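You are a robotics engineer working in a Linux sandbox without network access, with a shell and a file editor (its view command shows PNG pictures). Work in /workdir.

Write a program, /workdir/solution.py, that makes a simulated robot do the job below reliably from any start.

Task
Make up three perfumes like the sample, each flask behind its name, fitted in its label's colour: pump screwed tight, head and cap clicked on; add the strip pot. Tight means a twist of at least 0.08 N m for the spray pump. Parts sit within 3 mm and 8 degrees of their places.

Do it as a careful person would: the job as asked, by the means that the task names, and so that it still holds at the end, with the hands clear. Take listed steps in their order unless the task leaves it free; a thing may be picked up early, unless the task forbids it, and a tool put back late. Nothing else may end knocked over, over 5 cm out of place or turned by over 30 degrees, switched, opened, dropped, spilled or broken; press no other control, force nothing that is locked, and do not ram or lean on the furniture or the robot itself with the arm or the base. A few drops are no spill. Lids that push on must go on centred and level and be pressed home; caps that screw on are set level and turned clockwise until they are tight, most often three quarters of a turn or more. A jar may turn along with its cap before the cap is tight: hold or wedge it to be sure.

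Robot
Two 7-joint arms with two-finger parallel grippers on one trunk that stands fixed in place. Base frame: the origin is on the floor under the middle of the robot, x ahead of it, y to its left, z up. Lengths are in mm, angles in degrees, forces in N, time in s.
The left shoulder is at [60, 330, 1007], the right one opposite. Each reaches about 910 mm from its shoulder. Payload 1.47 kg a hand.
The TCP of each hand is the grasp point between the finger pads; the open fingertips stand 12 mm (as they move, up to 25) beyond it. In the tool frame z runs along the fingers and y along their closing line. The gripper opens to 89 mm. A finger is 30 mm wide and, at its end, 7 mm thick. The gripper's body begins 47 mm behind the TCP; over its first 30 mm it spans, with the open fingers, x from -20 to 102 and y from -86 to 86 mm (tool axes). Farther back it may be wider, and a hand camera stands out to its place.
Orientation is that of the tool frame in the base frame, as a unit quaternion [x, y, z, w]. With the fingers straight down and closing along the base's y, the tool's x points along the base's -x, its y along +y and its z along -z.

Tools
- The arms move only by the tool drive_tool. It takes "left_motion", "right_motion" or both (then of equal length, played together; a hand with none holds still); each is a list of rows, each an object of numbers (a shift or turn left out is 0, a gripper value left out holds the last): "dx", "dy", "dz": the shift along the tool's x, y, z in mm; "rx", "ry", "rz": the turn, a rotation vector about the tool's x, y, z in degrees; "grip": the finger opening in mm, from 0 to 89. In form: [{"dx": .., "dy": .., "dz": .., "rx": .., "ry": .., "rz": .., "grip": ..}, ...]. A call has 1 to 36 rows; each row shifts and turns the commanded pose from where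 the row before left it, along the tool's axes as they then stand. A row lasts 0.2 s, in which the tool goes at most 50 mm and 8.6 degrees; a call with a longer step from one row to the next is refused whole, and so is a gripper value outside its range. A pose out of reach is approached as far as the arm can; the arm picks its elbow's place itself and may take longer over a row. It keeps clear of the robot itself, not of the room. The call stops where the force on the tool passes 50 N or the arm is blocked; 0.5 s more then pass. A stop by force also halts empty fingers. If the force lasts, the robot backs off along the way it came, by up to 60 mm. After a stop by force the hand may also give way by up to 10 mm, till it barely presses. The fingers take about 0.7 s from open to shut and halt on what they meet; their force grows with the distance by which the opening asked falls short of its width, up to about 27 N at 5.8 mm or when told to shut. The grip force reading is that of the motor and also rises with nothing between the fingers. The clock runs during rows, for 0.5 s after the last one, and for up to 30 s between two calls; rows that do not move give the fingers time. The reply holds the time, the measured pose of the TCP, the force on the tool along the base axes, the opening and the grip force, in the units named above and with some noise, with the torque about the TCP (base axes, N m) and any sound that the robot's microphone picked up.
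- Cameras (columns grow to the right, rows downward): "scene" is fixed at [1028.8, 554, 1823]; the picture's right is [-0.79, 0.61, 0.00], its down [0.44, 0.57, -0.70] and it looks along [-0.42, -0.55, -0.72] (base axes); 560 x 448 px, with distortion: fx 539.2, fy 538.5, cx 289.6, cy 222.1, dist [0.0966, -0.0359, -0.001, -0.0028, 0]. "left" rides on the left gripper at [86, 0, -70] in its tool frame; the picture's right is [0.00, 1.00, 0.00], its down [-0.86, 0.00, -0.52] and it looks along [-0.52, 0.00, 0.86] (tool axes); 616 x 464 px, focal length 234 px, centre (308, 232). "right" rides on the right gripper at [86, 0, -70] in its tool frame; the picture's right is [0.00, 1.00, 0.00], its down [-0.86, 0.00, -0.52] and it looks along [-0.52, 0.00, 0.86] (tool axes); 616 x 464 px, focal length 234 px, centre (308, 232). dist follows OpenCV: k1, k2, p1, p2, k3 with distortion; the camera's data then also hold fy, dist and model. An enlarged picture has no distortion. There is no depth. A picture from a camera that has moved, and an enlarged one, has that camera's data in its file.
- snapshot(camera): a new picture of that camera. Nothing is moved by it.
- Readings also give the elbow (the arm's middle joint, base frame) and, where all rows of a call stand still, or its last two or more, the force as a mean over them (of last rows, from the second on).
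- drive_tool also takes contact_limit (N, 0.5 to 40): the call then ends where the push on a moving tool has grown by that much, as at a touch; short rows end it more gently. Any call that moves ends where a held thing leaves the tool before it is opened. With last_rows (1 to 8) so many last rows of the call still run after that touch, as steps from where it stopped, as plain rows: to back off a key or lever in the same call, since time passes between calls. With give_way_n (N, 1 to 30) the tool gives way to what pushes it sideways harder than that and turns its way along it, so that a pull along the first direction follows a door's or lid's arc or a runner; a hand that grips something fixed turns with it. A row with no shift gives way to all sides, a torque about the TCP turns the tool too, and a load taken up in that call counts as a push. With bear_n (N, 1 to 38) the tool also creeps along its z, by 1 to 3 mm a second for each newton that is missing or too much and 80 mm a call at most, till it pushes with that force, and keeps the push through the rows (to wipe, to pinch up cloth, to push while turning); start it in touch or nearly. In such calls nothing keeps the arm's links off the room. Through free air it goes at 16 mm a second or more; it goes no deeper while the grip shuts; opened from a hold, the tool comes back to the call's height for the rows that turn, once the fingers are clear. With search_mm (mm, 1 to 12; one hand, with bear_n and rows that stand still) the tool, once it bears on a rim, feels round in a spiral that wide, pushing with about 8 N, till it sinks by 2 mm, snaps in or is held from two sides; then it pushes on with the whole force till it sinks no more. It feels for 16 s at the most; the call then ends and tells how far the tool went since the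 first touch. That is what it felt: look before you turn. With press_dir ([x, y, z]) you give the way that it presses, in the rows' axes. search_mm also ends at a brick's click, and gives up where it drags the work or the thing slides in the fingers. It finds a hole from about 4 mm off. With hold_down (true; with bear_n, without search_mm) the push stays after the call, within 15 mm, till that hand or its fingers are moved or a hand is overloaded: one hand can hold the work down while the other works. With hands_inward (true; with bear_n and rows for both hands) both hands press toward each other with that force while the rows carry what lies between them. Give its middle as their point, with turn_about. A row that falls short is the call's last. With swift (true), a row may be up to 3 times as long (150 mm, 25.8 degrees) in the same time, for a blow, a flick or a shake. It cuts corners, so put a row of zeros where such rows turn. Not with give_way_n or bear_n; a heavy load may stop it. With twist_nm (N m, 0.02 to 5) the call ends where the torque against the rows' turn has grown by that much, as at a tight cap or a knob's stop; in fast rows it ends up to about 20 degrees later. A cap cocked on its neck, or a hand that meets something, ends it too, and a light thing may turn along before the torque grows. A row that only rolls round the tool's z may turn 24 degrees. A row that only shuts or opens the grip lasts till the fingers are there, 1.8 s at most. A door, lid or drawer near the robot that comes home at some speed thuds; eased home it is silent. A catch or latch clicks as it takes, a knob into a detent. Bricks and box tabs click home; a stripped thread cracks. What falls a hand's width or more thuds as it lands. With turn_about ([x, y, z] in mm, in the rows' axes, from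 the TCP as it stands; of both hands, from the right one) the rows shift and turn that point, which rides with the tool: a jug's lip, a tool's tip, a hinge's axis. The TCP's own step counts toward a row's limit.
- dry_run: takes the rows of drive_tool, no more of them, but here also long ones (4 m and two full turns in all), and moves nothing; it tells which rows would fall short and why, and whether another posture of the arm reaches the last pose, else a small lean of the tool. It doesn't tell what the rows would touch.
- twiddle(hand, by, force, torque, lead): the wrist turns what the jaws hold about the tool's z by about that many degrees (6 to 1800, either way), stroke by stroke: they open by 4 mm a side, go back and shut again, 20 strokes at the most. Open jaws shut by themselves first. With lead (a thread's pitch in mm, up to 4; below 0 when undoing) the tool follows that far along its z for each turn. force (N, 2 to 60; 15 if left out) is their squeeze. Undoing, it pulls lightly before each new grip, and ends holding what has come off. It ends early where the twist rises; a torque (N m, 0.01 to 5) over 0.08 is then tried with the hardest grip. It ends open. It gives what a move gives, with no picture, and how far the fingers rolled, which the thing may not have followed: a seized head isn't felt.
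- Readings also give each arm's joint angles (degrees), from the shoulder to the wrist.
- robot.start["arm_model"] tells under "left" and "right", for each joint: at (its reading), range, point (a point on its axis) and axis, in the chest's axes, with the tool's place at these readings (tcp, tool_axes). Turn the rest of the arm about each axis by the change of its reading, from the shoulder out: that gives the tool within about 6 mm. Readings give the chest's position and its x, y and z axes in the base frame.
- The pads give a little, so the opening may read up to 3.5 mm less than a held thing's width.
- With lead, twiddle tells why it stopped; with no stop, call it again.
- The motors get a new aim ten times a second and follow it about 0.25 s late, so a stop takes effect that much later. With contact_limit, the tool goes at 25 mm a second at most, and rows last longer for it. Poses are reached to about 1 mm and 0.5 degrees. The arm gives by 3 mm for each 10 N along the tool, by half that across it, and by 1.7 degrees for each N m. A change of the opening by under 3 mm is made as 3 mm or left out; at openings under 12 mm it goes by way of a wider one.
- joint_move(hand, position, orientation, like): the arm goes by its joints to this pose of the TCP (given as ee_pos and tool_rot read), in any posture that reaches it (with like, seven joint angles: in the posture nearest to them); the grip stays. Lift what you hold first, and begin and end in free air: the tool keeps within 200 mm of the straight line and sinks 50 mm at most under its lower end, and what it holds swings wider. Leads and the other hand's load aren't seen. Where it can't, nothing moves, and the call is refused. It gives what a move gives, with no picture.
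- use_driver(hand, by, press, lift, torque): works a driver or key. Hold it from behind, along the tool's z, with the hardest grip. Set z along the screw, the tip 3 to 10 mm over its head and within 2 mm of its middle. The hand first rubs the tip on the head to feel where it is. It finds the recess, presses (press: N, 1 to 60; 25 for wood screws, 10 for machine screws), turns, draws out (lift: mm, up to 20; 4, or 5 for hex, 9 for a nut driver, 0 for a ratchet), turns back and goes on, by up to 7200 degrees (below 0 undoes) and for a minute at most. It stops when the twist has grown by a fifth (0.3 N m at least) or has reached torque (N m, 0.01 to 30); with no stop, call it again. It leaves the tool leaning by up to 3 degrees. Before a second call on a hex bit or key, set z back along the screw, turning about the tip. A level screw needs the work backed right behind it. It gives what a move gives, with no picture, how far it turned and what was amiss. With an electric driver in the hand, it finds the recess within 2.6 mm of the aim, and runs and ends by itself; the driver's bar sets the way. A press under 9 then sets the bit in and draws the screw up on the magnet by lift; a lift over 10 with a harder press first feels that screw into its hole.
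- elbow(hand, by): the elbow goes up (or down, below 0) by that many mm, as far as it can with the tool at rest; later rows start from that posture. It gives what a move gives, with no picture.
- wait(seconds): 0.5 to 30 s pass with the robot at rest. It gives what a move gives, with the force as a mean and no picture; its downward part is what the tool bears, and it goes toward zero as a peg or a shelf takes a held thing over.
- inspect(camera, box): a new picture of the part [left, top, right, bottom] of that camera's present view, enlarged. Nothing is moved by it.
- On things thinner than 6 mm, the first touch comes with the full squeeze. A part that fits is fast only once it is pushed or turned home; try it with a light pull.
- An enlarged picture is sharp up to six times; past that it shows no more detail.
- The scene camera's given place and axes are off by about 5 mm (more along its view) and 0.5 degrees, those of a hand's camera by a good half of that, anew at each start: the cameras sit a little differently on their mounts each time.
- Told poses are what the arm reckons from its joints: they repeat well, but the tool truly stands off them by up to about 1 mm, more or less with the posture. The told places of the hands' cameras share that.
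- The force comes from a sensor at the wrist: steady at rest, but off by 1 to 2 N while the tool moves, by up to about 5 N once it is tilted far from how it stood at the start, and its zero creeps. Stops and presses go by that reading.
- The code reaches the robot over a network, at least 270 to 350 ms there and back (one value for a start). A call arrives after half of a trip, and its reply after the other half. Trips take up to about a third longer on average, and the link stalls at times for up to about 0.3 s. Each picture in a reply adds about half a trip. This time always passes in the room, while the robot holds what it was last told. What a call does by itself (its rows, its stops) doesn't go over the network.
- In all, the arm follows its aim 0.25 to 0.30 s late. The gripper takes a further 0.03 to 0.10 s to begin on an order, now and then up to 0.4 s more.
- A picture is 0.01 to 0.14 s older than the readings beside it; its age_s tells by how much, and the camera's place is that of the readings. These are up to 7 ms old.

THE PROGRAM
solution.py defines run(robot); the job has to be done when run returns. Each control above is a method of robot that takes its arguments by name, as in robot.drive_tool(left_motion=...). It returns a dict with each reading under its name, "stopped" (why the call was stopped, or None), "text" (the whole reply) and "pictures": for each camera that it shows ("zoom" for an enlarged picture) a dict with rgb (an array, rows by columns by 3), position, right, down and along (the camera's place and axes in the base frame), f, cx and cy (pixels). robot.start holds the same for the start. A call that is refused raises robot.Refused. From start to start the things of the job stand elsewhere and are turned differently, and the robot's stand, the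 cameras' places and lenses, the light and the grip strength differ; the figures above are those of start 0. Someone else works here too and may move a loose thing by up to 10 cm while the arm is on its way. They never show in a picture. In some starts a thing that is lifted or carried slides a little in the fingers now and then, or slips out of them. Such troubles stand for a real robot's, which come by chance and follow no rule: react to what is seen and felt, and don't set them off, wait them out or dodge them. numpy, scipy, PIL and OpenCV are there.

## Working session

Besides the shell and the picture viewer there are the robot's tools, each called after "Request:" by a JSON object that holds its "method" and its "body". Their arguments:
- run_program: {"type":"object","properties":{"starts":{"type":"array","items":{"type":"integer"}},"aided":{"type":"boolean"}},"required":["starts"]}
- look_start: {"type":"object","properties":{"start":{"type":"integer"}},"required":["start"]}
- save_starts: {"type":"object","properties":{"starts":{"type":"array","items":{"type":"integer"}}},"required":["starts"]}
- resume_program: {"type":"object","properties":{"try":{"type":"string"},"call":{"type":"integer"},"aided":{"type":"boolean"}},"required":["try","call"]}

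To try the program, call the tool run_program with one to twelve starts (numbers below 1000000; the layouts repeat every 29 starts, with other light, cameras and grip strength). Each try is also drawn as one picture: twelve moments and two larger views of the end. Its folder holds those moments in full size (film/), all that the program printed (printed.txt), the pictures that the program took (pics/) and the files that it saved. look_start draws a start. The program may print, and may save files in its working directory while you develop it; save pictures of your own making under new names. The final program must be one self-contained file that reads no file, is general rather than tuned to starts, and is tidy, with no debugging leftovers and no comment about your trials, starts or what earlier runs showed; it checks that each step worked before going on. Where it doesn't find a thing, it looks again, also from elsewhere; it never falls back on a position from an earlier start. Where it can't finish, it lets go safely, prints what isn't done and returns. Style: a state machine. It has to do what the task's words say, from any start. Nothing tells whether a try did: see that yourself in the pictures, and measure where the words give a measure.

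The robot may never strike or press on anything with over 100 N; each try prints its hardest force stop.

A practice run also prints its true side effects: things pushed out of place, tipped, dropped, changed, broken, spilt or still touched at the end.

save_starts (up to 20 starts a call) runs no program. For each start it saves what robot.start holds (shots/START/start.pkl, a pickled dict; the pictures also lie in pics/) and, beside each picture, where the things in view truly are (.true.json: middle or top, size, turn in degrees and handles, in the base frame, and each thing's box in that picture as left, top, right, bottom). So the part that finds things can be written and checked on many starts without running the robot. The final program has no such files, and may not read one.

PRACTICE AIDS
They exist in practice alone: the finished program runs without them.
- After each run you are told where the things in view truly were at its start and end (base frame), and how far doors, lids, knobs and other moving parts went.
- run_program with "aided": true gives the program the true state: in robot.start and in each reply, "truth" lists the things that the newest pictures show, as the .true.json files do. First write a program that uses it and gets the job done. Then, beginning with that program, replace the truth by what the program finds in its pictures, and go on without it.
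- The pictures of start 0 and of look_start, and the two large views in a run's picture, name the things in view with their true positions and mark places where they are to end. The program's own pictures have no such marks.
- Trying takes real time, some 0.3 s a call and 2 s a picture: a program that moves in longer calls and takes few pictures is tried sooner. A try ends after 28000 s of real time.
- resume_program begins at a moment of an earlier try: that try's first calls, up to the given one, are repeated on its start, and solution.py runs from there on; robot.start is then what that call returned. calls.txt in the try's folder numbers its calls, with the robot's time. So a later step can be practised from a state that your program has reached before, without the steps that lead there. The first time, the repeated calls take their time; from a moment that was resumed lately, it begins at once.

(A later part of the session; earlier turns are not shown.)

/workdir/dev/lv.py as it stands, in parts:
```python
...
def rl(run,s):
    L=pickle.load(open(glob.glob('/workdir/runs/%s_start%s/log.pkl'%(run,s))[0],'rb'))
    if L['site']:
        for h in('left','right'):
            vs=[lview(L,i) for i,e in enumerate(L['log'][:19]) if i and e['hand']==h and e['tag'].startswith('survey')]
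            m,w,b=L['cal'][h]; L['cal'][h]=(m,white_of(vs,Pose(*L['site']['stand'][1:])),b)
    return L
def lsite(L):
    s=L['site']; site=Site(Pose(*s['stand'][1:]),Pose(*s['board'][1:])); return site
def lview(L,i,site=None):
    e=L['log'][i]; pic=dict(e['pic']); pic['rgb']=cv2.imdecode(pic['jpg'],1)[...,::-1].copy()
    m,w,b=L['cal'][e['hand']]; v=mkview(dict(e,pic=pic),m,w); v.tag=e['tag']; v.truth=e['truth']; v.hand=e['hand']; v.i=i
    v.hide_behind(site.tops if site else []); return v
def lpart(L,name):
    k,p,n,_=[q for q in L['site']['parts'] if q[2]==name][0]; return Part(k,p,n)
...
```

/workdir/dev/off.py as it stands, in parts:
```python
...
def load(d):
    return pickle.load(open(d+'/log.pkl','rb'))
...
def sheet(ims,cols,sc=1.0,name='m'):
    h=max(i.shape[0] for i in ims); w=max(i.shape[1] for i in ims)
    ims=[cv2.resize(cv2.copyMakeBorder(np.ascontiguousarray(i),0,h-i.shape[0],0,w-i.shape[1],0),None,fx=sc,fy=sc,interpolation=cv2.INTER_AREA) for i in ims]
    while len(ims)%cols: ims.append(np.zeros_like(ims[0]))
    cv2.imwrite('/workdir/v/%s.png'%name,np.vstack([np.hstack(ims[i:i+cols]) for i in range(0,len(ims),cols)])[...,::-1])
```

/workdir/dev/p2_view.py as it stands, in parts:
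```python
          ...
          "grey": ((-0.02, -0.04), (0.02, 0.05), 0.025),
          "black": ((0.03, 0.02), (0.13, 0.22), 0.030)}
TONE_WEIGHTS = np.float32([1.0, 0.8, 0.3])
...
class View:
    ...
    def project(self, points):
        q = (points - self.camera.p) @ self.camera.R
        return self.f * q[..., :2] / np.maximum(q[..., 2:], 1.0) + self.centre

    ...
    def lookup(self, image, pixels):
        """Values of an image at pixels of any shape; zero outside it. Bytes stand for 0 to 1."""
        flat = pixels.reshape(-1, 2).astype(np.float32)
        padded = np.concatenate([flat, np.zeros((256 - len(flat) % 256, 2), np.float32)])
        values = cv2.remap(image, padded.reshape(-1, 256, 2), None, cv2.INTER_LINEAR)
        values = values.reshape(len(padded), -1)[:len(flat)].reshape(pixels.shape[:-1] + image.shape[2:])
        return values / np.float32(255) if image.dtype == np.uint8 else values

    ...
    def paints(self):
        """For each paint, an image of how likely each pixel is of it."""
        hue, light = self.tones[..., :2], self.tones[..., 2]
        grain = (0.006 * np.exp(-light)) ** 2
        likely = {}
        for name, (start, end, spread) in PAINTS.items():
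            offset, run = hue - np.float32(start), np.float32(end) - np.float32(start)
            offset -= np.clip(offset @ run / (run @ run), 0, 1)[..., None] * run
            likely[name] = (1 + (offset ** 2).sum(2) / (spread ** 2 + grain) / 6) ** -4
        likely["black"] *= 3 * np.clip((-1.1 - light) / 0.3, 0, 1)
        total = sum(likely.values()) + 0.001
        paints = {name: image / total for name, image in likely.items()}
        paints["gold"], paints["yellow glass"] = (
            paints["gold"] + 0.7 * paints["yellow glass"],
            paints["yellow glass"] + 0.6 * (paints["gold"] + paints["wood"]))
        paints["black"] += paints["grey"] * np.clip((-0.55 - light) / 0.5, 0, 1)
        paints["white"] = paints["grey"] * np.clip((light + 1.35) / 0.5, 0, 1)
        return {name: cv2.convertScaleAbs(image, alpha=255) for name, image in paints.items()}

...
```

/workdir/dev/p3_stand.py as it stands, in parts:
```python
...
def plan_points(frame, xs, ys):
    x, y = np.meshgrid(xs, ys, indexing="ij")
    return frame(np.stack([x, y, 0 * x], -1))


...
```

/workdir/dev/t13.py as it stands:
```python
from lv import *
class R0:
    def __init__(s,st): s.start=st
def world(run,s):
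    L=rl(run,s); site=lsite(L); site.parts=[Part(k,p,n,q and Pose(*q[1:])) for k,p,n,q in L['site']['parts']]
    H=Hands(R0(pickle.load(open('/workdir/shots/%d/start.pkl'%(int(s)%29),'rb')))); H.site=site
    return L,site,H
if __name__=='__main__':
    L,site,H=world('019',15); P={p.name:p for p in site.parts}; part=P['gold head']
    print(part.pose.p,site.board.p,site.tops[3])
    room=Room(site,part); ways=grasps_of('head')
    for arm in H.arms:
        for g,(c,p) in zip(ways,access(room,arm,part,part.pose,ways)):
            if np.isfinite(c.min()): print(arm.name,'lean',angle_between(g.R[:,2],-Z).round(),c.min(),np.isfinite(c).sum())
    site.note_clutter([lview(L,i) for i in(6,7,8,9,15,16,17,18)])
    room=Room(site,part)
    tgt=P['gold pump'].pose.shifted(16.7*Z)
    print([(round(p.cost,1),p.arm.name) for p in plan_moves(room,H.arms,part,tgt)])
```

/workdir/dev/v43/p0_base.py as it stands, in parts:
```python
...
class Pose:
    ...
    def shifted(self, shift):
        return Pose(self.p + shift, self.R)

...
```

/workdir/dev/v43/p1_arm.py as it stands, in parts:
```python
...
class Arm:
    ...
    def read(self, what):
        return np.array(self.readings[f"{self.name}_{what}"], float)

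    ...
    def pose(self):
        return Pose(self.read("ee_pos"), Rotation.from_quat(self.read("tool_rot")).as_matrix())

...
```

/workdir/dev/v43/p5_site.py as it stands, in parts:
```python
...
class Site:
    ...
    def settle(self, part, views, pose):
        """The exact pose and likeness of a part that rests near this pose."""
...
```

View /workdir/v/m.png

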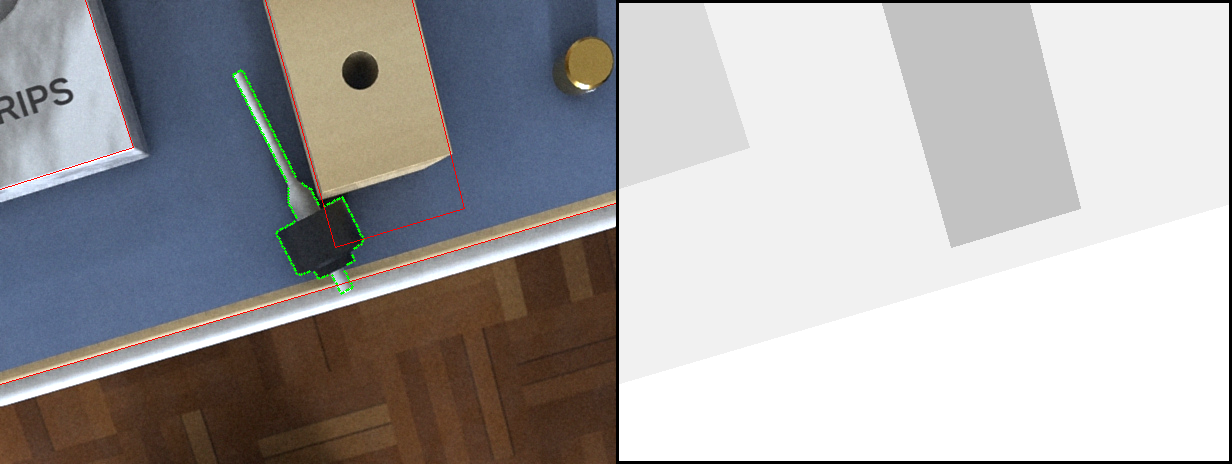

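```bash
cd /workdir/dev; cat > t32.py <<'EOF'
from t13 import *
seen={}
for d in sorted(glob.glob('/workdir/runs/0[23][0-9]_start*')):
    if not os.path.exists(d+'/log.pkl'): continue
    run,s=d.split('/')[-1].split('_start')
    if int(s)%29 in seen: continue
    L=rl(run,s)
    if not L['site']: continue
    site=lsite(L); xs=np.arange(-125,125,.5)
    P=plan_points(site.board.shifted(Z*47),xs,[-203,-201,-179,-177])
    W=[]
    for i in(15,16,17,18):
        v=lview(L,i); px=v.project(P); w=v.lookup(v.paints['wood'],px); f=v.lookup(v.free,px); W.append(np.where(f>.9,w,1))
    w=np.min(W,0).max(1)>.5
    seen[int(s)%29]=(xs[w].min(),xs[w].max())
print(sorted((k,float(a),float(b)) for k,(a,b) in seen.items()))
EOF
python3 t32.py; grep -n "RACK" p*.py; cat p6_plan.py
```

```text
[(0, -123.0, 92.5), (1, -123.0, 92.0), (2, -122.5, 92.0), (3, -122.5, 91.5), (4, -123.0, 92.5), (5, -122.0, 91.5), (6, -122.5, 92.0), (7, -123.0, 92.0), (8, -124.0, 92.0), (9, -123.5, 92.0), (11, -122.5, 92.0), (12, -90.5, 92.0), (13, -123.5, 92.0), (14, -124.0, 92.0), (15, -124.0, 92.0), (16, -124.0, 92.5), (17, -122.5, 92.5), (18, -122.5, 92.0), (19, -123.5, 92.5), (20, -122.0, 92.0), (21, -91.0, 92.0), (22, -122.5, 92.0), (23, -123.0, 92.5), (24, -123.5, 91.5), (25, -91.0, 92.0), (26, -122.0, 92.0), (28, -123.5, 92.0)]
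p3_stand.py:4:TABLE_Z, BOARD_Z, STAND_Z, RACK_Z = 760.0, 768.0, 790.0, 815.0
p3_stand.py:11:RACK, RACK_SIZE = vec(0, -190, RACK_Z - BOARD_Z), (210.0, 32.2)
p3_stand.py:12:RACK_HOLES = np.outer((-68, 0, 68), X)
p5_site.py:12:                                                 (stand, 0, STAND_SIZE), (board, RACK, RACK_SIZE))]
p5_site.py:68:                likely &= (ground > RACK_Z - 5) == (period == 1)
p6_plan.py:174:        poses += [site.board @ upright(RACK + hole + Z * half[2]) for hole in RACK_HOLES]
p6_plan.py:176:        poses += [site.board @ Pose(RACK + vec(x, 0, half[0]), rot(Z * yaw) @ LYING)

# ---------------------------------------------------------------- planning

FINGER_PLAY = 4.0
NO_POINTS = np.zeros((0, 3))


@dataclass
class Grasps:
    """Ways to hold a part with the same tool axes (in the part's frame): TCP places and their costs."""
    R: np.ndarray
    width: float
    places: np.ndarray
    costs: np.ndarray


@lru_cache(maxsize=None)
def grasps_of(kind, least_share=0.5):
    """All the ways to hold a kind of part with at least that share of its body between the pads."""
    shape, ways = SHAPES[kind], []
    half = shape.half
    for turn, width in [(0, 2 * half[1])] + [(90, 2 * half[0])] * (not shape.round):
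        tip = fingertip(width)
        middles = np.array([(x, 0, tip - depth) for x in range(-24, 25, 3) for depth in range(-15, 28, 2)])
        for lean in range(-170, 181, 10):
            R = rot(Z * turn) @ tool_axes(0, lean)
            line = middles[:, None] + np.linspace(-half[2], half[2], 21)[:, None] * R[2]
            on_pad = (abs(line[..., 0]) < 13.5) & (line[..., 2] < tip - 1.5) & (line[..., 2] > tip - 36)
            share = on_pad.mean(1) * half[2] / min(half[2], 11.0)
            offset = np.hypot(middles[:, 0], middles[:, 2] - (tip - 8))
            good = (share > least_share) & (abs(middles[:, 0]) < 27 - 20 * least_share)
            good &= middles[:, 2] + (shape.corners @ R)[:, 2].min() > -27
            costs = np.interp(share, (0, 0.5, 1), (25, 2.5, 0)) + 0.04 * abs(middles[:, 0]) + 0.03 * offset + turn / 360
            if good.any():
                ways.append(Grasps(R, width, -middles[good] @ R.T, costs[good]))
    if kind in ("pump", "head", "cap"):
        # A lying one can also be pinched by its ends; a pump above its tube and stem.
        width, middle, short = (17.3, 1.65, 4.4) if kind == "pump" else (2 * half[2], 0.0, -5.0)
        across = np.arange(-15.0, 16, 3)
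        places = np.c_[0 * across - fingertip(width) - short, across, 0 * across + middle]
        for side in (1, -1):
            ways.append(Grasps(np.array([side * Y, side * Z, X]).T, width, places, 4 + (across / 9) ** 4))
    return ways


class Room:
    """Height maps of all that a hand has to keep clear of, leaving out one part."""

    def __init__(self, site, without=None):
        self.site = site
        self.heights = site.ground.copy()
        for part in site.parts:
            if part is not without and part.pose is not None:
                for corners in part.bodies:
                    site.build(self.heights, corners)
        self.tight = cv2.dilate(self.heights, cv2.getStructuringElement(cv2.MORPH_ELLIPSE, (5, 5))) + 1.4
        self.wide = cv2.dilate(self.heights, cv2.getStructuringElement(cv2.MORPH_ELLIPSE, (17, 17))) + 4.0
        self.wary = np.maximum(self.wide, site.clutter)

    def depth(self, heights, places, points):
        """For each place of the TCP, how deep the points about it lie under a map."""
        points = points[points[:, 2] + places[:, 2].min() < TABLE_Z + 130]
        spots = places.astype(np.float32)[:, None] + points
        return (self.site.height(heights, spots) - spots[..., 2]).max(1, initial=-100)

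    def risk(self, places, R, opening):
        """For each place of the TCP, a cost of the hand's nearness to things; inf where it hits one."""
        fingers, rest = (points @ R.T.astype(np.float32) for points in hand_points(round(opening)))
        risk = np.where(self.depth(self.tight, places, fingers) > 0, np.inf, 0.0)
        free = np.isfinite(risk)
        if free.any():
            places = places[free]
            risk[free] = (np.where(self.depth(self.tight, places, rest) > 0, np.inf, 0.0)
                          + np.where(self.depth(self.wide, places, rest) > 0, 12.0, 0.0)
                          + np.clip(self.depth(self.wide, places, fingers), 0, 7) * 0.3
                          + np.clip(self.depth(self.wary, places, rest) + 12, 0, 70) * 0.08)
        return risk

    def level(self, poses, opening, load=NO_POINTS):
        """The lowest height of the TCP at which hand and load pass over everything in these poses."""
        points = np.vstack([*hand_points(round(opening)), load])
        return max(pose.p[2] + self.depth(self.wary, pose.p[None], points @ pose.R.T)[0] for pose in poses) + 10


@dataclass
class Plan:
    """How an arm takes a part from one pose to another; the poses are the part's."""
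    cost: float
    arm: Arm
    grasp: Pose
    width: float
    start: Pose
    goal: Pose
    final: bool

    @property
    def opening(self):
        return self.width + 2 * FINGER_PLAY


def best_first(options):
    """Of (cost, option) pairs, the options that can be done, the cheapest first."""
    return [option for cost, option in sorted(options, key=lambda pair: pair[0]) if np.isfinite(cost)]


def equivalents(part, pose):
    """The poses that look the same as this one."""
    if not part.shape.round:
        spins = (0, 180)
    elif abs(pose.R[2, 2]) > 0.7:
        spins = range(0, 360, 15)
    else:
        level = math.degrees(math.atan2(-pose.R[2, 1], -pose.R[2, 0]))
        spins = [level + side + roll for side in (0, 180) for roll in (0, -12, 12, -24, 24)]
    return [pose @ upright(np.zeros(3), spin) for spin in spins]


def access(room, arm, part, pose, ways, lean_cost=0.4):
    """For each set of grasps, the cost of each at this pose and the equivalent pose that gives it."""
    poses, result = equivalents(part, pose), []
    turns = np.array([p.R for p in poses])
    for grasps in ways:
        Rs = turns @ grasps.R
        lean, slant = angle_between(Rs[..., 2], -Z), abs(Rs[:, 2, 1])
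        places = pose.p + grasps.places @ turns.transpose(0, 2, 1)
        strain = np.max([arm.strain(places.mean(1) + Z * lift, Rs) for lift in (0, 80)], 0)
        base = strain + lean_cost * (lean / 30) ** 2 + 10 * slant
        base += sum((Rs * miss).sum((1, 2)) > 2.7 for miss in part.misses)
        base[(lean > 91) | (slant > 0.45)] = np.inf
        costs = np.full(places.shape[:2], np.inf)
        for k in np.argsort(base):
            if base[k] < min(20, costs.min() + 2):
                costs[k] = base[k] + room.risk(places[k], Rs[k], grasps.width + 2 * FINGER_PLAY)
        result.append((costs.min(0), [poses[k] for k in costs.argmin(0)]))
    return result


def combine(arm, ways, picks, puts, final):
    """The best plan for each set of grasps that serves at both ends."""
    plans = []
    for grasps, (pick_costs, starts), (put_costs, goals) in zip(ways, picks, puts):
        costs = grasps.costs + pick_costs + put_costs
        k = costs.argmin()
        if np.isfinite(costs[k]):
            grasp = Pose(grasps.places[k], grasps.R)
            plans.append(Plan(costs[k], arm, grasp, grasps.width, starts[k], goals[k], final))
    return plans


def resting_places(room, part, near, count=3):
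    """Poses in which the part can be put down for a while, with room for the hand around it."""
    site, half = room.site, part.shape.half
    flat = (room.heights < BOARD_Z + 1) & (site.clutter <= TABLE_Z)
    flat &= cv2.morphologyEx(site.ground, cv2.MORPH_GRADIENT, np.ones((3, 3))) == 0
    space = cv2.distanceTransform(flat.astype(np.uint8), cv2.DIST_L2, 3)
    spots = plan_points(site.board, np.arange(-65, 90, 10.0), np.arange(-420, 421, 10.0)).reshape(-1, 3)
    low, high = part.shape.corners[:, 2].min(), part.shape.corners[:, 2].max()
    clear = site.height(space, spots) - math.hypot((high - low) / 2, half[0])
    merit = np.where(clear > 3, np.minimum(clear, 35), -np.inf) - 0.04 * np.linalg.norm(spots - near, axis=1)
    merit -= 0.06 * spots[:, 0] + 12 * (site.height(site.ground, spots) < BOARD_Z - 1)
    poses = []
    for _ in range(count):
        if np.isfinite(merit.max()):
            spot = vec(*spots[merit.argmax(), :2], site.height(site.ground, spots[merit.argmax()]))
            merit[np.linalg.norm(spots - spot, axis=1) < 110] = -np.inf
            for axes, lift, period in site.stances(part):
                if axes[2, 2] < 0.7:
                    lying = [Pose(spot + Z * lift, rot(Z * yaw) @ axes) for yaw in range(0, 360, 30)]
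                    poses += [pose.shifted(-pose.R[:, 2] * (high + low) / 2) for pose in lying]
                elif part.kind != "pump":
                    poses += [upright(spot + Z * lift, yaw) for yaw in range(0, period, 45)]
    # The rack's holes take a pump; on its top, a level hand has room to lay down a head.
    if part.kind == "pump":
        poses += [site.board @ upright(RACK + hole + Z * half[2]) for hole in RACK_HOLES]
    if part.kind == "head":
        poses += [site.board @ Pose(RACK + vec(x, 0, half[0]), rot(Z * yaw) @ LYING)
                  for x in (-90, -34) for yaw in range(0, 360, 30)]
    return [pose for pose in poses if site.height(room.wide, pose.p) < pose.p[2]]


def plan_moves(room, arms, part, target):
    """Plans that bring the part to the target, at once or by way of a resting place; best first."""
    ways = grasps_of(part.kind)
    lean_cost = {"head": 1.5, "cap": 0.8}.get(part.kind, 0.4)
    picks = {arm: access(room, arm, part, part.pose, ways) for arm in arms}
    puts = {arm: access(room, arm, part, target, ways, lean_cost) for arm in arms}
    plans = [plan for arm in arms for plan in combine(arm, ways, picks[arm], puts[arm], True)]
    if min([plan.cost for plan in plans], default=np.inf) > 11:
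        for rest in resting_places(room, part, (part.pose.p + target.p) / 2):
            there = {arm: access(room, arm, part, rest, ways) for arm in arms}
            onward = [plan.cost for arm in arms for plan in combine(arm, ways, there[arm], puts[arm], True)]
            first = [plan for arm in arms for plan in combine(arm, ways, picks[arm], there[arm], False)]
            if onward and first:
                plans.append(min(first, key=lambda plan: plan.cost))
                plans[-1].cost += min(onward) + 1
    return sorted(plans, key=lambda plan: plan.cost)


def plan_aside(room, arms, part, away_from):
    """Plans that move the part to a resting place away from a point; best first."""
    ways, plans = grasps_of(part.kind, 0.1), []
    if part.kind == "head":
        # A head is about as tall as it is wide, so it can be taken from any side, however it lies.
        part = replace(part, pose=upright(part.pose.p))
    picks = {arm: access(room, arm, part, part.pose, ways) for arm in arms}
    for rest in resting_places(room, part, part.pose.p, 4):
        if np.linalg.norm(rest.p - away_from) > 90 and (rest.R[2, 2] > 0.7 or not part.standing):
            rest = Pose(rest.p, part.pose.R) if part.standing else rest
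            for arm in arms:
                plans += combine(arm, ways, picks[arm], access(room, arm, part, rest, ways), False)
    return sorted(plans, key=lambda plan: plan.cost)


def plan_rest(room, arm, part, held, width):
    """Poses of the hand that put down the part that it holds; best first."""
    grasp = held.inverse()
    ways = [Grasps(grasp.R, width, grasp.p[None], np.zeros(1))]
    options = [access(room, arm, part, rest, ways)[0] for rest in resting_places(room, part, arm.pose.p, 4)]
    return best_first([(costs[0], poses[0] @ grasp) for costs, poses in options])


def around(room, arm, point, hand, opening):
    """A pose of the hand turned clockwise about the vertical through a point, by steps of 15, with costs."""
    poses = [upright(point, -spin) @ hand for spin in range(0, 360, 15)]
    costs = [max(arm.strain(p.p, p.R), arm.strain(p.p + 40 * Z, p.R)) + room.risk(p.p[None], p.R, opening)[0]
             for p in poses]
    return poses, np.array(costs)


def plan_stroke(room, arms, pump):
    """The arm, its first pose and the sweep of a clockwise stroke about the pump's axis; best first."""
    options, width = [], 2 * pump.shape.half[0]
    for arm, lean in itertools.product(arms, (0, 8, 16, 24, 32)):
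        R = tool_axes(0, lean)
        corner = R @ vec(-15.5 if lean else 0, 0, fingertip(width))
        tip = R @ vec(-lean / 5, 0, fingertip(width) - 8)
        place = vec(-tip[0], 0, -corner[2] - pump.shape.half[2] + 2.2)
        poses, costs = around(room, arm, pump.pose.p, Pose(place, R), width + 2 * FINGER_PLAY)
        for first, steps in itertools.product(range(24), (4, 6, 8, 10)):
            worst = np.roll(costs, -first)[:steps + 1].max()
            options.append((worst + lean / 8 - steps / 5, (arm, poses[first], 15 * steps)))
    return best_first(options)


def plan_push(room, arms, top):
    """The arm and the pose in which its shut fingertips touch a level face; best first."""
    options = []
    for arm, lean in itertools.product(arms, (0, 8, 16, 24, 32)):
        R = tool_axes(0, lean)
        poses, costs = around(room, arm, top, Pose(-R @ vec(-13 if lean else 0, 0, fingertip(0)), R), 0)
        options += [(cost + lean / 8 + arm.aim.turn_to(pose) / 180, (arm, pose)) for cost, pose in zip(costs, poses)]
    return best_first(options)


def plan_look(room, arm, point, sight):
    """TCP poses that show the point from about the direction of sight; best first."""
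    inward = unit((arm.shoulder - point) * (1, 1, 0))
    options = []
    for yaw, lean in itertools.product(range(-90, 91, 30), range(0, 51, 10)):
        R = tool_axes(heading(-inward) + yaw, lean)
        for give, distance in itertools.product((0, 0.2, 0.4, 0.7), (225, 290, 350)):
            direction = unit(sight + give * inward)
            right, down, along = -direction @ R @ CAMERA.R
            if abs(right) < 0.7 * along and -0.75 * along < down < 0.1 * along:
                pose = Pose(point + distance * direction - R @ CAMERA.p, R)
                cost = arm.strain(pose.p, R) + 8 * give + 3 * (1 - along) + arm.aim.turn_to(pose) / 90
                ray = point + np.arange(6, 100, 3.0)[:, None] * direction
                cost += 5 * np.any(room.site.height(room.tight, ray) > ray[:, 2]) + distance / 20
                if room.level([pose], arm.opening) < pose.p[2] + 6:
                    options.append((cost, pose))
    return best_first(options)
```

```bash
cd /workdir/dev; sed -i 's/(210.0, 32.2)/(184.2, 32.2)/' p3_stand.py; sed -i 's/for x in (-90, -34)/for x in (-82, -34)/' p6_plan.py; cat > t33.py <<'EOF'
from t13 import *
L,site,H=world('030',1041); ims=[]
for i in(6,9,15,18):
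    v=lview(L,i,site); a=np.clip(v.rgb*1.3,0,255).astype(np.uint8)
    for top in site.tops: cv2.polylines(a,[cv2.convexHull(v.project(top).round().astype(np.int32))],True,(255,0,0),1)
    ims.append(a)
sheet(ims,2,1)
n=[n for n in L['notes'] if n[2]=='look' and n[3]=='black pump'][0]
print(site.settle(lpart(L,'black pump'),[lview(L,n[1],site)],Pose(*n[-1][1:]))[0])
EOF
python3 t33.py; cat t17.py; cat mc.py
```

```text
0.881254094545224
from t13 import *
import time
print([len(p) for p in hand_points(88)])
for d in sorted(glob.glob('/workdir/runs/02[01]_start*')):
    run,s=d.split('/')[-1].split('_start'); L=rl(run,s); site=lsite(L); out=[]
    for n in L['notes']:
        if n[2]=='look' and n[3].split()[-1] in('head','cap') and n[4]<0.93:
            part=lpart(L,n[3]); pose=Pose(*n[-1][1:]); pose=pose.shifted(-n[5]); i=n[1]
            while L['log'][i-1]['tag']==L['log'][i]['tag']: i-=1
            v=lview(L,i,site); sc=site.settle(part,[v],pose)[0]
            q=site.stance_at(part,[v],pose)
            if q is not pose: out.append('%s@%d %.2f(%.2f) z%.1f -> %.2f z%.1f turn %.0f'%(n[3],i,n[4],sc,pose.R[2,2],part.likeness([v],q)[0],q.R[2,2],angle_between(pose.R[:,2],q.R[:,2])))
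            else: out.append('.')
    print(run,s,out)
from t13 import *
run,s,seed,N=sys.argv[1],sys.argv[2],int(sys.argv[3]),int(sys.argv[4])
L,site,H=world(run,s); rng=np.random.default_rng(seed)
site.note_clutter([lview(L,i) for i in(6,7,8,9,15,16,17,18)])
P={p.name:p for p in site.parts}; b=site.board; G=dict(zip(COLOURS,GLASSES)); order=list(HEIGHTS)
home={}; start={}
for k,c in enumerate(COLOURS):
    names=[G[c]+' flask']+[c+' '+n for n in('pump','head','cap')]
    for n,kind,xy,z in zip(names,order,(((0,70,-70)[k],190),((68,-68,0)[k],-190),((-78,-28,22)[k],-255),((70,0,-70)[k],268)),(26,54,6,18)):
        home[n]=[site.stand@upright(POCKETS[k]+Z*h) for h in HEIGHTS[kind]]; start[n]=b@upright(vec(*xy,z))
home['strip pot']=[site.stand@upright(POT_POCKET+Z*11)]*2; start['strip pot']=b@upright(vec(50,-300,25))
names=sorted(home,key=lambda n:order.index(P[n].kind)); res=[]; tot=0
while len(res)<N:
    i=rng.integers(13); part=P[names[i]]
    for j,n in enumerate(names): P[n].pose=home[n][1] if j<i else start[n]
    t=rng.uniform(); c=start[part.name].p*(1-t)+home[part.name][0].p*t+np.r_[rng.normal(0,30,2),0]
    st=[(a,l) for a,l,_ in site.stances(part)]
    if part.kind=='pump': st=st[1:]
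    if part.kind in('head','cap'): st.append((rot(X*180),st[0][1]))
    a,l=st[rng.integers(len(st))]; room=Room(site,part); g=site.height(site.ground,c)
    pose=Pose(vec(*c[:2],g+l),rot(Z*rng.uniform(0,360))@a); pts=pose(part.shape.corners)
    m=np.zeros_like(room.heights); [site.build(m,pose(p.corners)) for p in part.shape.pieces]
    if g<BOARD_Z-1 or (room.heights[m>0]>g+1).any(): continue
    if g>BOARD_Z+1 and (site.height(site.ground,pose(part.shape.pieces[0].corners))<g-1).mean()>0.3: continue
    gap=cv2.distanceTransform((room.heights<=g+1).astype(np.uint8),cv2.DIST_L2,3)[m>0].min(); tot+=1
    if gap>30: continue
    part.pose=pose; t0=time.time()
    pl=plan_moves(room,H.arms,part,home[part.name][part.kind in('head','cap')]); how='direct' if pl and pl[0].final else 'rest'
    if not pl: pl=plan_aside(room,H.arms,part,pose.p); how='aside' if pl else 'NONE'
    res.append(how)
    print(part.name,'up%.0f'%pose.R[2,2],b.inverse()(pose.p).round(),'gap %.0f'%gap,how,'%.0f'%(pl[0].cost if pl else 0),'%.0fs'%(time.time()-t0),flush=True)
print('TOTAL',tot,{h:res.count(h) for h in set(res)})
```

View /workdir/v/m.png

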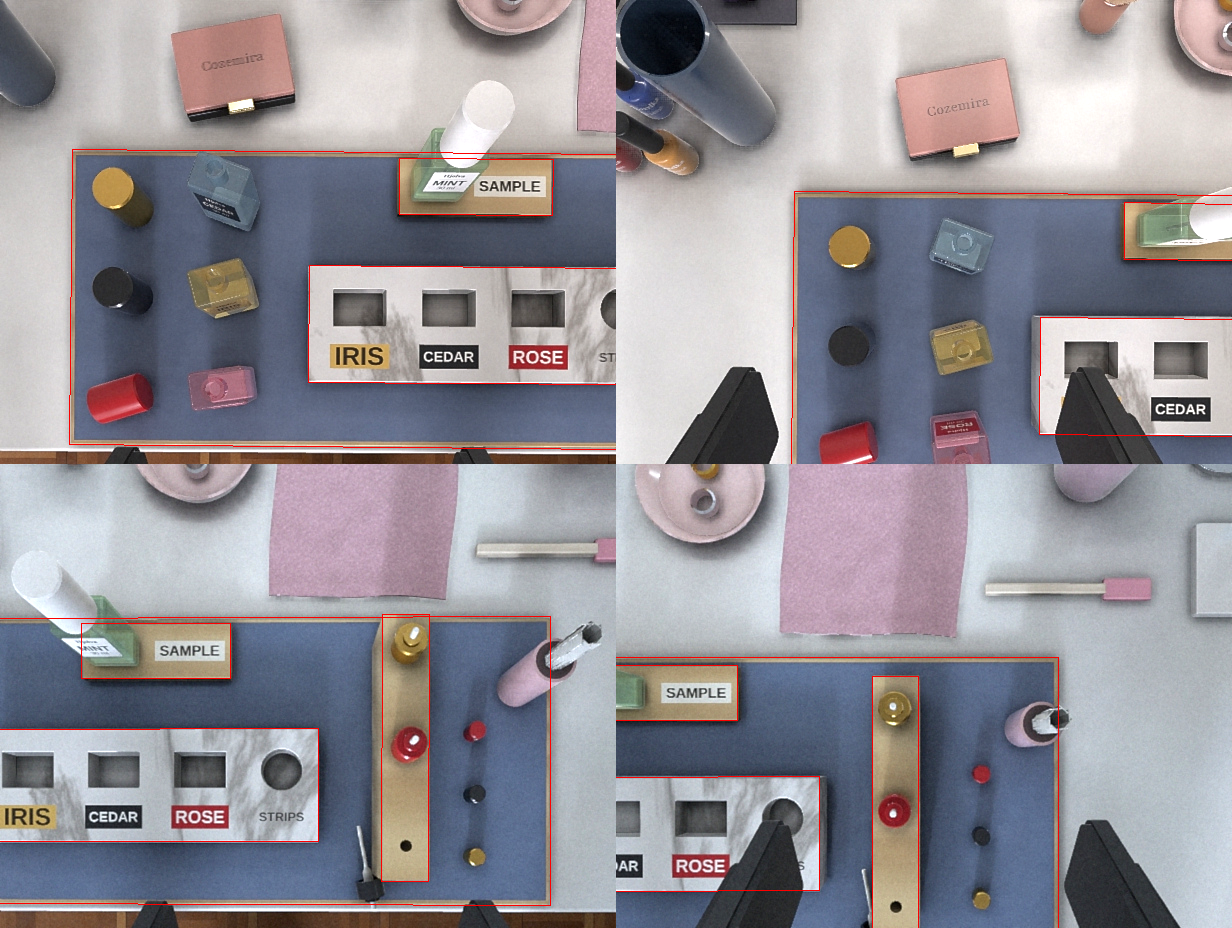

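```bash
cd /workdir/dev; cat > t34.py <<'EOF'
from t13 import *
R={}
for d in sorted(glob.glob('/workdir/runs/02[0-4]_start*')):
    if not os.path.exists(d+'/log.pkl'): continue
    run,s=d.split('/')[-1].split('_start'); L=rl(run,s); site=lsite(L)
    for n in L['notes']:
        if n[2] in('look','there') and (n[3].startswith('black') or n[4]<0.75):
            part=lpart(L,n[3]); pose=Pose(*n[-1][1:]); v=lview(L,n[1],site)
            sc,q=site.settle(part,[v],pose); R[run,s,n[1],n[2],n[3]]=(sc,q.p,n[4],abs(pose.R[2,2]))
pickle.dump(R,open('/tmp/r34_%s.pkl'%os.environ.get('V','new'),'wb'))
EOF
(V=v43 python3 t34.py & python3 t34.py; wait); python3 - <<'EOF'
import pickle,numpy as np
A=pickle.load(open('/tmp/r34_v43.pkl','rb'));B=pickle.load(open('/tmp/r34_new.pkl','rb'))
D=sorted((B[k][0]-A[k][0],k) for k in A); print(len(D))
f=lambda k:print(k,'%.2f -> %.2f (logged %.2f) up%.0f d=%.2f'%(A[k][0],B[k][0],A[k][2],A[k][3],np.linalg.norm(A[k][1]-B[k][1])))
for _,k in D[:8]+D[-8:]: f(k)
print('moved'); [f(k) for _,k in sorted((-np.linalg.norm(A[k][1]-B[k][1]),k) for k in A if A[k][0]>.55)[:8]]
print('false looks'); [f(k) for _,k in sorted((-B[k][0],k) for k in A if A[k][2]<.55 and k[3]=='look')[:8]]
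EOF
```

```text
554
('021', '8', 118, 'there', 'strip pot') 0.65 -> 0.45 (logged 0.67) up0 d=2.34
('021', '22', 192, 'there', 'strip pot') 0.75 -> 0.56 (logged 0.71) up0 d=1.65
('022', '21', 103, 'there', 'strip pot') 0.70 -> 0.55 (logged 0.73) up0 d=3.12
('022', '8', 114, 'there', 'strip pot') 0.64 -> 0.50 (logged 0.58) up0 d=2.18
('020', '133', 65, 'there', 'strip pot') 0.63 -> 0.53 (logged 0.68) up0 d=0.03
('022', '9', 108, 'look', 'black cap') 0.74 -> 0.64 (logged 0.72) up0 d=0.08
('020', '137', 70, 'there', 'strip pot') 0.71 -> 0.62 (logged 0.70) up0 d=0.52
('021', '12', 132, 'look', 'black cap') 0.65 -> 0.57 (logged 0.29) up0 d=1.90
('020', '142', 34, 'look', 'black pump') 0.60 -> 0.90 (logged 0.61) up0 d=0.11
('020', '142', 48, 'look', 'black pump') 0.61 -> 0.91 (logged 0.61) up0 d=0.15
('020', '142', 51, 'look', 'black pump') 0.61 -> 0.91 (logged 0.61) up0 d=0.15
('020', '142', 47, 'look', 'black pump') 0.61 -> 0.91 (logged 0.62) up0 d=0.13
('020', '142', 46, 'look', 'black pump') 0.61 -> 0.91 (logged 0.61) up0 d=0.11
('020', '142', 45, 'look', 'black pump') 0.61 -> 0.91 (logged 0.61) up0 d=0.12
('021', '55', 35, 'there', 'black pump') 0.50 -> 0.83 (logged 0.54) up0 d=0.16
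('021', '55', 36, 'there', 'black pump') 0.18 -> 0.86 (logged 0.18) up0 d=1.54
moved
('022', '24', 75, 'there', 'pink glass flask') 0.75 -> 0.67 (logged 0.66) up0 d=3.56
('022', '21', 103, 'there', 'strip pot') 0.70 -> 0.55 (logged 0.73) up0 d=3.12
('022', '4', 130, 'there', 'black cap') 0.81 -> 0.78 (logged 0.81) up0 d=2.60
('021', '8', 118, 'there', 'strip pot') 0.65 -> 0.45 (logged 0.67) up0 d=2.34
('022', '8', 114, 'there', 'strip pot') 0.64 -> 0.50 (logged 0.58) up0 d=2.18
('021', '12', 132, 'look', 'black cap') 0.65 -> 0.57 (logged 0.29) up0 d=1.90
('021', '22', 192, 'there', 'strip pot') 0.75 -> 0.56 (logged 0.71) up0 d=1.65
('022', '16', 121, 'there', 'red cap') 0.61 -> 0.69 (logged 0.60) up0 d=1.10
false looks
('021', '22', 169, 'look', 'black head') 0.76 -> 0.76 (logged 0.45) up0 d=0.01
('021', '5', 93, 'look', 'black pump') 0.60 -> 0.60 (logged 0.27) up0 d=0.62
('022', '12', 191, 'look', 'gold head') 0.60 -> 0.59 (logged 0.44) up0 d=0.01
('021', '12', 132, 'look', 'black cap') 0.65 -> 0.57 (logged 0.29) up0 d=1.90
('022', '4', 102, 'look', 'gold head') 0.53 -> 0.53 (logged 0.52) up0 d=0.18
('022', '28', 147, 'look', 'gold head') 0.53 -> 0.53 (logged 0.45) up1 d=0.05
('022', '28', 133, 'look', 'gold head') 0.54 -> 0.53 (logged 0.50) up0 d=0.19
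('022', '24', 130, 'look', 'gold head') 0.53 -> 0.52 (logged 0.46) up0 d=0.13
```

```bash
cd /workdir/dev; python3 - <<'EOF'
s=open('p2_view.py').read()
s=s.replace('''        likely["black"] *= 3 * np.clip((-1.1 - light) / 0.3, 0, 1)
''','''        # Glossy black takes a warm tinge from the light and from wood nearby.
        tinged = 3 * likely.pop("tinged") * np.clip((-1.1 - light) / 0.3, 0, 1)
''')
s=s.replace('''"black": ((0.03''','''"tinged": ((0.03''')
s=s.replace('''paints["black"] += paints["grey"] * np.clip((-0.55 - light) / 0.5, 0, 1)''','''paints["black"] = (likely["grey"] * np.clip((-0.55 - light) / 0.5, 0, 1) + tinged) / (total + tinged)''')
open('p2_view.py','w').write(s)
EOF
python3 t34.py; cat > t35.py <<'EOF'
import pickle,numpy as np
A=pickle.load(open('/tmp/r34_v43.pkl','rb'));B=pickle.load(open('/tmp/r34_new.pkl','rb'))
D=sorted((B[k][0]-A[k][0],k) for k in A); print(len(D))
f=lambda k:print(k,'%.2f -> %.2f (logged %.2f) up%.0f d=%.2f'%(A[k][0],B[k][0],A[k][2],A[k][3],np.linalg.norm(A[k][1]-B[k][1])))
for _,k in D[:8]: f(k)
EOF
python3 t35.py
```

```text
554
('022', '9', 108, 'look', 'black cap') 0.74 -> 0.64 (logged 0.72) up0 d=0.08
('021', '12', 132, 'look', 'black cap') 0.65 -> 0.57 (logged 0.29) up0 d=1.90
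('022', '28', 117, 'there', 'black head') 0.95 -> 0.88 (logged 0.95) up1 d=0.02
('022', '24', 75, 'there', 'pink glass flask') 0.75 -> 0.67 (logged 0.66) up0 d=3.56
('021', '8', 115, 'there', 'strip pot') 0.72 -> 0.65 (logged 0.66) up0 d=0.77
('020', '137', 57, 'there', 'black cap') 0.89 -> 0.83 (logged 0.88) up0 d=0.85
('022', '8', 114, 'there', 'strip pot') 0.64 -> 0.58 (logged 0.58) up0 d=0.48
('021', '13', 55, 'there', 'black head') 0.99 -> 0.93 (logged 0.98) up1 d=0.02
```

```bash
cd /workdir/dev; ./final.sh; cp ../solution.py final_v44.txt; python3 -m py_compile ../solution.py && python3 unused.py; awk 'length>120' ../solution.py; grep -n "note(\|truth\|open(" ../solution.py; wc -l ../solution.py; cat p0_base.py p1_arm.py | grep -v '^ *note('
```

```text
once: ['scan', 'numpy', 'survey', 'release', '__matmul__', 'screw', '__call__', 'recover', 'choose', 'carry']
1788 ../solution.py
"""Makes up three perfumes on the marble stand and adds the strip pot.

Lengths are in mm, angles in degrees, forces in N, all in the robot's base frame.
"""
import itertools
import math
from dataclasses import dataclass, field, replace
from enum import Enum, auto
from functools import cached_property, lru_cache

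import cv2
import numpy as np
from scipy.optimize import least_squares
from scipy.spatial.transform import Rotation

# ---------------------------------------------------------------- geometry

X, Y, Z = np.eye(3)
FINGERS_DOWN = np.diag([1.0, -1.0, -1.0])


def vec(*values):
    return np.array(values, float)


def unit(v):
    return v / np.maximum(np.linalg.norm(v, axis=-1, keepdims=True), 1e-9)


def dot(a, b):
    return (a * b).sum(-1)


def angle_between(a, b):
    return np.degrees(np.arccos(np.clip(dot(a, b), -1, 1)))


def rot(v):
    """Rotation matrix (or matrices) of a rotation vector in degrees."""
    return Rotation.from_rotvec(np.asarray(v, float), degrees=True).as_matrix()


def rotvec(R):
    return Rotation.from_matrix(R).as_rotvec(degrees=True)


def wrap(angle):
    return (angle + 180.0) % 360.0 - 180.0


def heading(v):
    return math.degrees(math.atan2(v[1], v[0]))


def tool_axes(yaw, lean):
    """Tool axes with the camera side toward yaw and the fingers leaning that way."""
    return rot(Z * yaw) @ rot(-Y * lean) @ FINGERS_DOWN


def swing_twist(R):
    """Splits tool axes into a swing away from straight down and a yaw."""
    axis = np.cross(-Z, R[:, 2])
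    swing = unit(axis) * math.degrees(math.atan2(np.linalg.norm(axis), -R[2, 2]))
    return swing, heading(rot(-swing) @ R[:, 0])


@dataclass
class Pose:
    p: np.ndarray
    R: np.ndarray = field(default_factory=lambda: np.eye(3))

    def __matmul__(self, other):
        return Pose(self.p + self.R @ other.p, self.R @ other.R)

    def __call__(self, points):
        return np.asarray(points, float) @ self.R.T + self.p

    def inverse(self):
        return Pose(-self.R.T @ self.p, self.R.T)

    def shifted(self, shift):
        return Pose(self.p + shift, self.R)

    def turn_to(self, other):
        return np.linalg.norm(rotvec(self.R.T @ other.R))


def upright(p, yaw=0.0):
    return Pose(np.array(p, float), rot(Z * yaw))


def softened(errors, scale):
    """Errors whose squares grow only slowly beyond scale, so that outliers count for little."""
    return np.sign(errors) * scale * np.sqrt(np.log1p((errors / scale) ** 2))


def corners_of(box):
    """The eight corners of a box given by its low and high corner."""
    return np.array(list(itertools.product(*np.transpose(box))), float)


class Trouble(Exception):
    """A step did not go as planned."""


# ---------------------------------------------------------------- the arms

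CAMERA = Pose(vec(86, 0, -70), np.array([[0, -0.856, -0.517], [1, 0, 0], [0, -0.517, 0.856]]))
SHOULDERS = {"left": vec(60, 330, 1007), "right": vec(60, -330, 1007)}
UPPER_ARM, FOREARM, WRIST_OFFSET, HAND_LENGTH = 297.7, 351.2, 76.0, 247.0
OPEN = 88.0
EASY_JOINTS = [0, 20, 0, 100, 0, 80, 0]


def fingertip(opening):
    """How far the fingertips stand beyond the TCP; they swing on 55 mm links."""
    return math.sqrt(55.0 ** 2 - (opening / 2 - 9.0) ** 2) - 29.9


def hand_boxes(opening):
    """The fingers, the knuckles and the body of the hand as boxes in the tool frame."""
    half, tip = opening / 2, fingertip(opening)

    def pair(*boxes):
        return [np.array(box, float) * (1, side, 1) for box in boxes for side in (1, -1)]

    fingers = pair(((-15.5, half, tip - 10), (15.5, half + 7, tip)),
                   ((-15.5, half, tip - 44), (15.5, half + 13, tip - 10)))
    knuckles = pair(((-16, half - 4, tip - 56), (16, half + 22, tip - 44)),
                    ((-16, half - 12, tip - 66), (16, half + 38, tip - 54)),
                    ((-10, 40, tip - 100), (10, max(half + 44, 60), tip - 64)))
    body = np.array([((-24, -52, -75), (24, 52, -47)), ((-64, -20, -122), (-38, 20, -76)),
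                     ((38, -17, -100), (107, 17, -58)), ((-38, -52, -190), (38, 52, -75)),
                     ((-55, -55, -300), (55, 55, -190))], float)
    return fingers, knuckles, list(body)


@lru_cache(maxsize=None)
def hand_points(opening):
    """Points on the fingers' edges, and on the surface of the rest of the hand."""
    def sampled(boxes, spacing, faces):
        points = []
        for low, high in boxes:
            axes = [np.linspace(a, b, math.ceil(abs(b - a) / spacing) + 1) for a, b in zip(low, high)]
            grid = np.array(list(itertools.product(*axes)))
            points.append(grid[((grid == low) | (grid == high)).sum(1) >= faces])
        return np.vstack(points).astype(np.float32)

    fingers, knuckles, body = hand_boxes(opening)
    rest = [sampled(knuckles, 13, 2), sampled(body[:3], 13, 1), sampled(body[3:], 24, 1)]
    return sampled(fingers, 6, 2), np.vstack(rest)


class Arm:
    """One arm with its gripper and camera."""

    def __init__(self, robot, name, readings):
        self.robot, self.name, self.readings = robot, name, readings
        self.shoulder = SHOULDERS[name]
        self.side = np.sign(self.shoulder[1])
        self.mount, self.white = np.zeros(6), np.full(3, 170.0)
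        self.bias = np.zeros(3)
        self.aim = self.pose
        model = robot.start["arm_model"][name]
        self.roll_sign = -np.sign(np.dot(model["axis"][6], np.array(model["tool_axes"])[2]))

    def read(self, what):
        return np.array(self.readings[f"{self.name}_{what}"], float)

    @property
    def pose(self):
        return Pose(self.read("ee_pos"), Rotation.from_quat(self.read("tool_rot")).as_matrix())

    @property
    def opening(self):
        return float(self.read("opening"))

    # -- what the arm can do

    @property
    def wound(self):
        """Whether the first and the third joint have turned far against each other, toward their ends."""
        return abs(self.read("joint angles")[2]) > 70

    def bearing(self, pose):
        """Direction from the shoulder to the wrist."""
        return heading(pose.p - HAND_LENGTH * pose.R[:, 2] - self.shoulder)

    def roll(self, pose):
        """How far the camera side is turned from the arm's own direction."""
        return wrap(swing_twist(pose.R)[1] - self.bearing(pose))

    def strain(self, p, R):
        """For TCP poses, a cost that grows toward the end of the reach and the wrist's limits."""
        along = R[..., 2]
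        flange = p - HAND_LENGTH * along - self.shoulder
        forearm = unit(flange)
        for _ in range(3):
            aside = unit(forearm - dot(forearm, along)[..., None] * along)
            line = flange - WRIST_OFFSET * aside
            span, level = np.linalg.norm(line, axis=-1), unit(np.cross(Z, line))
            cosine = (span ** 2 + FOREARM ** 2 - UPPER_ARM ** 2) / (2 * span * FOREARM)
            dip = np.arccos(np.minimum(cosine, 1.0))[..., None] + math.radians(12.7)
            forearm = np.cos(dip) * unit(line) + np.sin(dip) * np.cross(level, unit(line))
        slack = UPPER_ARM + FOREARM - span
        swivel = abs(np.degrees(np.arctan2(dot(along, level), dot(along, np.cross(level, forearm)))))
        bend, roll = angle_between(forearm, along), angle_between(aside, R[..., 0])
        excess = ((45 - slack) / 12, (28 - bend) / 12, (swivel - 60) / 30, (roll - 90) / 40)
        cost = sum(np.maximum(e, 0) ** 2 for e in excess)
        return np.where((slack < 10) | (span < 250) | (roll > 155) | (swivel > 140), np.inf, cost)

    # -- paths

    def between(self, a, b, step, turn=8.4, roll=None):
        """Poses from a to b, turning the way that the last joint allows."""
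        (swing_a, yaw_a), (swing_b, _) = swing_twist(a.R), swing_twist(b.R)
        roll_a = self.roll(a) if roll is None else roll + wrap(self.roll(a) - roll)
        spin = self.roll(b) - roll_a + wrap(self.bearing(b) - self.bearing(a))
        sweep = math.hypot(spin, np.linalg.norm(swing_b - swing_a)) * 1.05
        count = max(1, math.ceil(np.linalg.norm(b.p - a.p) / step), math.ceil(sweep / turn))
        while True:
            poses = [Pose(a.p + t * (b.p - a.p),
                          rot(swing_a + t * (swing_b - swing_a)) @ tool_axes(yaw_a + t * spin, 0))
                     for t in np.arange(count + 1) / count]
            if all(np.linalg.norm(rotvec(u.R.T @ v.R)) <= turn for u, v in zip(poses, poses[1:])):
                return poses[1:]
            count += 1

    def route(self, goals, step, turn=8.4):
        """Poses from the present aim through the goals."""
        joints = self.read("joint angles")
        roll = self.roll_sign * (joints[6] + joints[4] * math.cos(math.radians(joints[5])))
        poses = [self.aim]
        for goal in goals:
            poses += self.between(poses[-1], goal, step, turn, roll if len(poses) == 1 else None)
        return poses[1:]

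    def rows(self, poses):
        steps = [a.inverse() @ b for a, b in zip([self.aim] + poses, poses)]
        names = ("dx", "dy", "dz", "rx", "ry", "rz")
        return [dict(zip(names, map(float, np.r_[s.p, rotvec(s.R)]))) for s in steps]

    def can_follow(self, goals):
        rows = self.rows(self.route(goals, step=300.0, turn=30.0))
        try:
            return "every row is in reach" in self.robot.dry_run(**{f"{self.name}_motion": rows})["text"]
        except self.robot.Refused:
            return False

    # -- moving

    def drive(self, rows, **options):
        self.readings.update(self.robot.drive_tool(**{f"{self.name}_motion": rows}, **options))
        return self.readings["stopped"]

    def follow(self, poses, opening=None, **options):
        """Drives through the poses; returns why the arm was stopped, if it was."""
        for first in range(0, len(poses), 36):
            part = poses[first:first + 36]
            rows = self.rows(part)
            if opening is not None:
                rows[0]["grip"] = float(opening)
            stopped = self.drive(rows, **options)
            astray = np.linalg.norm(self.pose.p - part[-1].p) > 2.5 or self.pose.turn_to(part[-1]) > 1.2
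            self.aim = self.pose if stopped or astray else part[-1]
            if stopped:
                return stopped
        return None

    def go(self, *goals, step=35.0, opening=None):
        """Moves through free air, with a pause at each corner, and checks that the hand got there."""
        poses = []
        for pose in self.route(goals, step):
            poses += [pose] * (1 + any(np.allclose(pose.p, goal.p) for goal in goals[:-1]))
        stopped = self.follow(poses, opening)
        if not stopped and self.aim is not poses[-1] and np.linalg.norm(self.pose.p - goals[-1].p) < 30:
            stopped = self.follow(self.route(goals[-1:], step))
        if stopped:
            raise Trouble(f"the {self.name} hand was stopped: {stopped}")
        if np.linalg.norm(self.pose.p - goals[-1].p) > 4 or self.pose.turn_to(goals[-1]) > 3:
            raise Trouble(f"the {self.name} hand fell short of its goal")

    def swing_to(self, goal):
        """Goes to the goal by the joints, into an easy posture; tells if it can."""
        place = dict(position=goal.p.tolist(), orientation=Rotation.from_matrix(goal.R).as_quat().tolist())
        try:
            self.readings.update(self.robot.joint_move(hand=self.name, like=EASY_JOINTS, **place))
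        except self.robot.Refused:
            return False
        self.aim = self.pose
        return True

    def feel(self, goal, limit, step=2.5):
        """Moves toward the goal till the hand meets something; tells if it did."""
        stopped = self.follow(self.route([goal], step), contact_limit=limit)
        if stopped and "force" not in stopped:
            raise Trouble(f"the {self.name} hand was stopped: {stopped}")
        return bool(stopped)

    def press(self, force, floor):
        """Pushes straight down till a click, that force or that height, and eases off; tells if it clicked.

        The arm gives under load, so each push also takes back the hand's drift to the side.
        """
        line, tare, clicked = self.pose, self.read("contact_force")[2], False
        for _ in range(30):
            load = self.read("contact_force")[2] - tare
            if clicked or load > force or self.pose.p[2] < floor:
                break
            aim = Pose(self.aim.p + (line.p - self.pose.p) * (1, 1, 0) - 2.5 * Z, line.R @ self.pose.R.T @ self.aim.R)
            stopped = self.drive(self.rows([aim]))
            clicked = any(sound in self.readings["text"] for sound in ("snap", "click"))
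            self.aim = self.pose if stopped else aim
            if stopped:
                raise Trouble(f"the {self.name} hand was stopped: {stopped}")
        self.go(Pose(vec(*line.p[:2], self.pose.p[2] + 0.3), line.R))
        return clicked

    def grip(self, opening):
        self.drive([{"grip": float(opening)}])
        return self.opening

    # -- looking

    def picture(self, centre, zoom):
        """An enlarged picture around a pixel of the camera's view."""
        half = vec(308, 232) / zoom
        centre = np.clip(centre, half, vec(616, 464) - half)
        box = [int(round(v)) for v in np.r_[centre - half, centre + half]]
        reply = self.robot.inspect(camera=self.name, box=box)
        return View(reply["pictures"]["zoom"], self.pose, self.opening, self.mount, self.white)

    def look_at(self, point, radius):
        """A picture that shows a ball of that radius around the point."""
        q = (self.pose @ CAMERA).inverse()(point)
        zoom = np.clip(q[2] ** 2 / (radius * np.linalg.norm(q)), 1.05, 6)
        return self.picture(vec(308, 232) + 234 * q[:2] / q[2], zoom)


def viewpoint(point, distance, yaw, lean, above=0.0):
    """The TCP pose that shows the point this many degrees above the picture's middle."""
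    R = tool_axes(yaw, lean)
    sight = CAMERA.R @ unit(vec(0, -math.tan(math.radians(above)), 1))
    return Pose(point - R @ (CAMERA.p + distance * sight), R)
```

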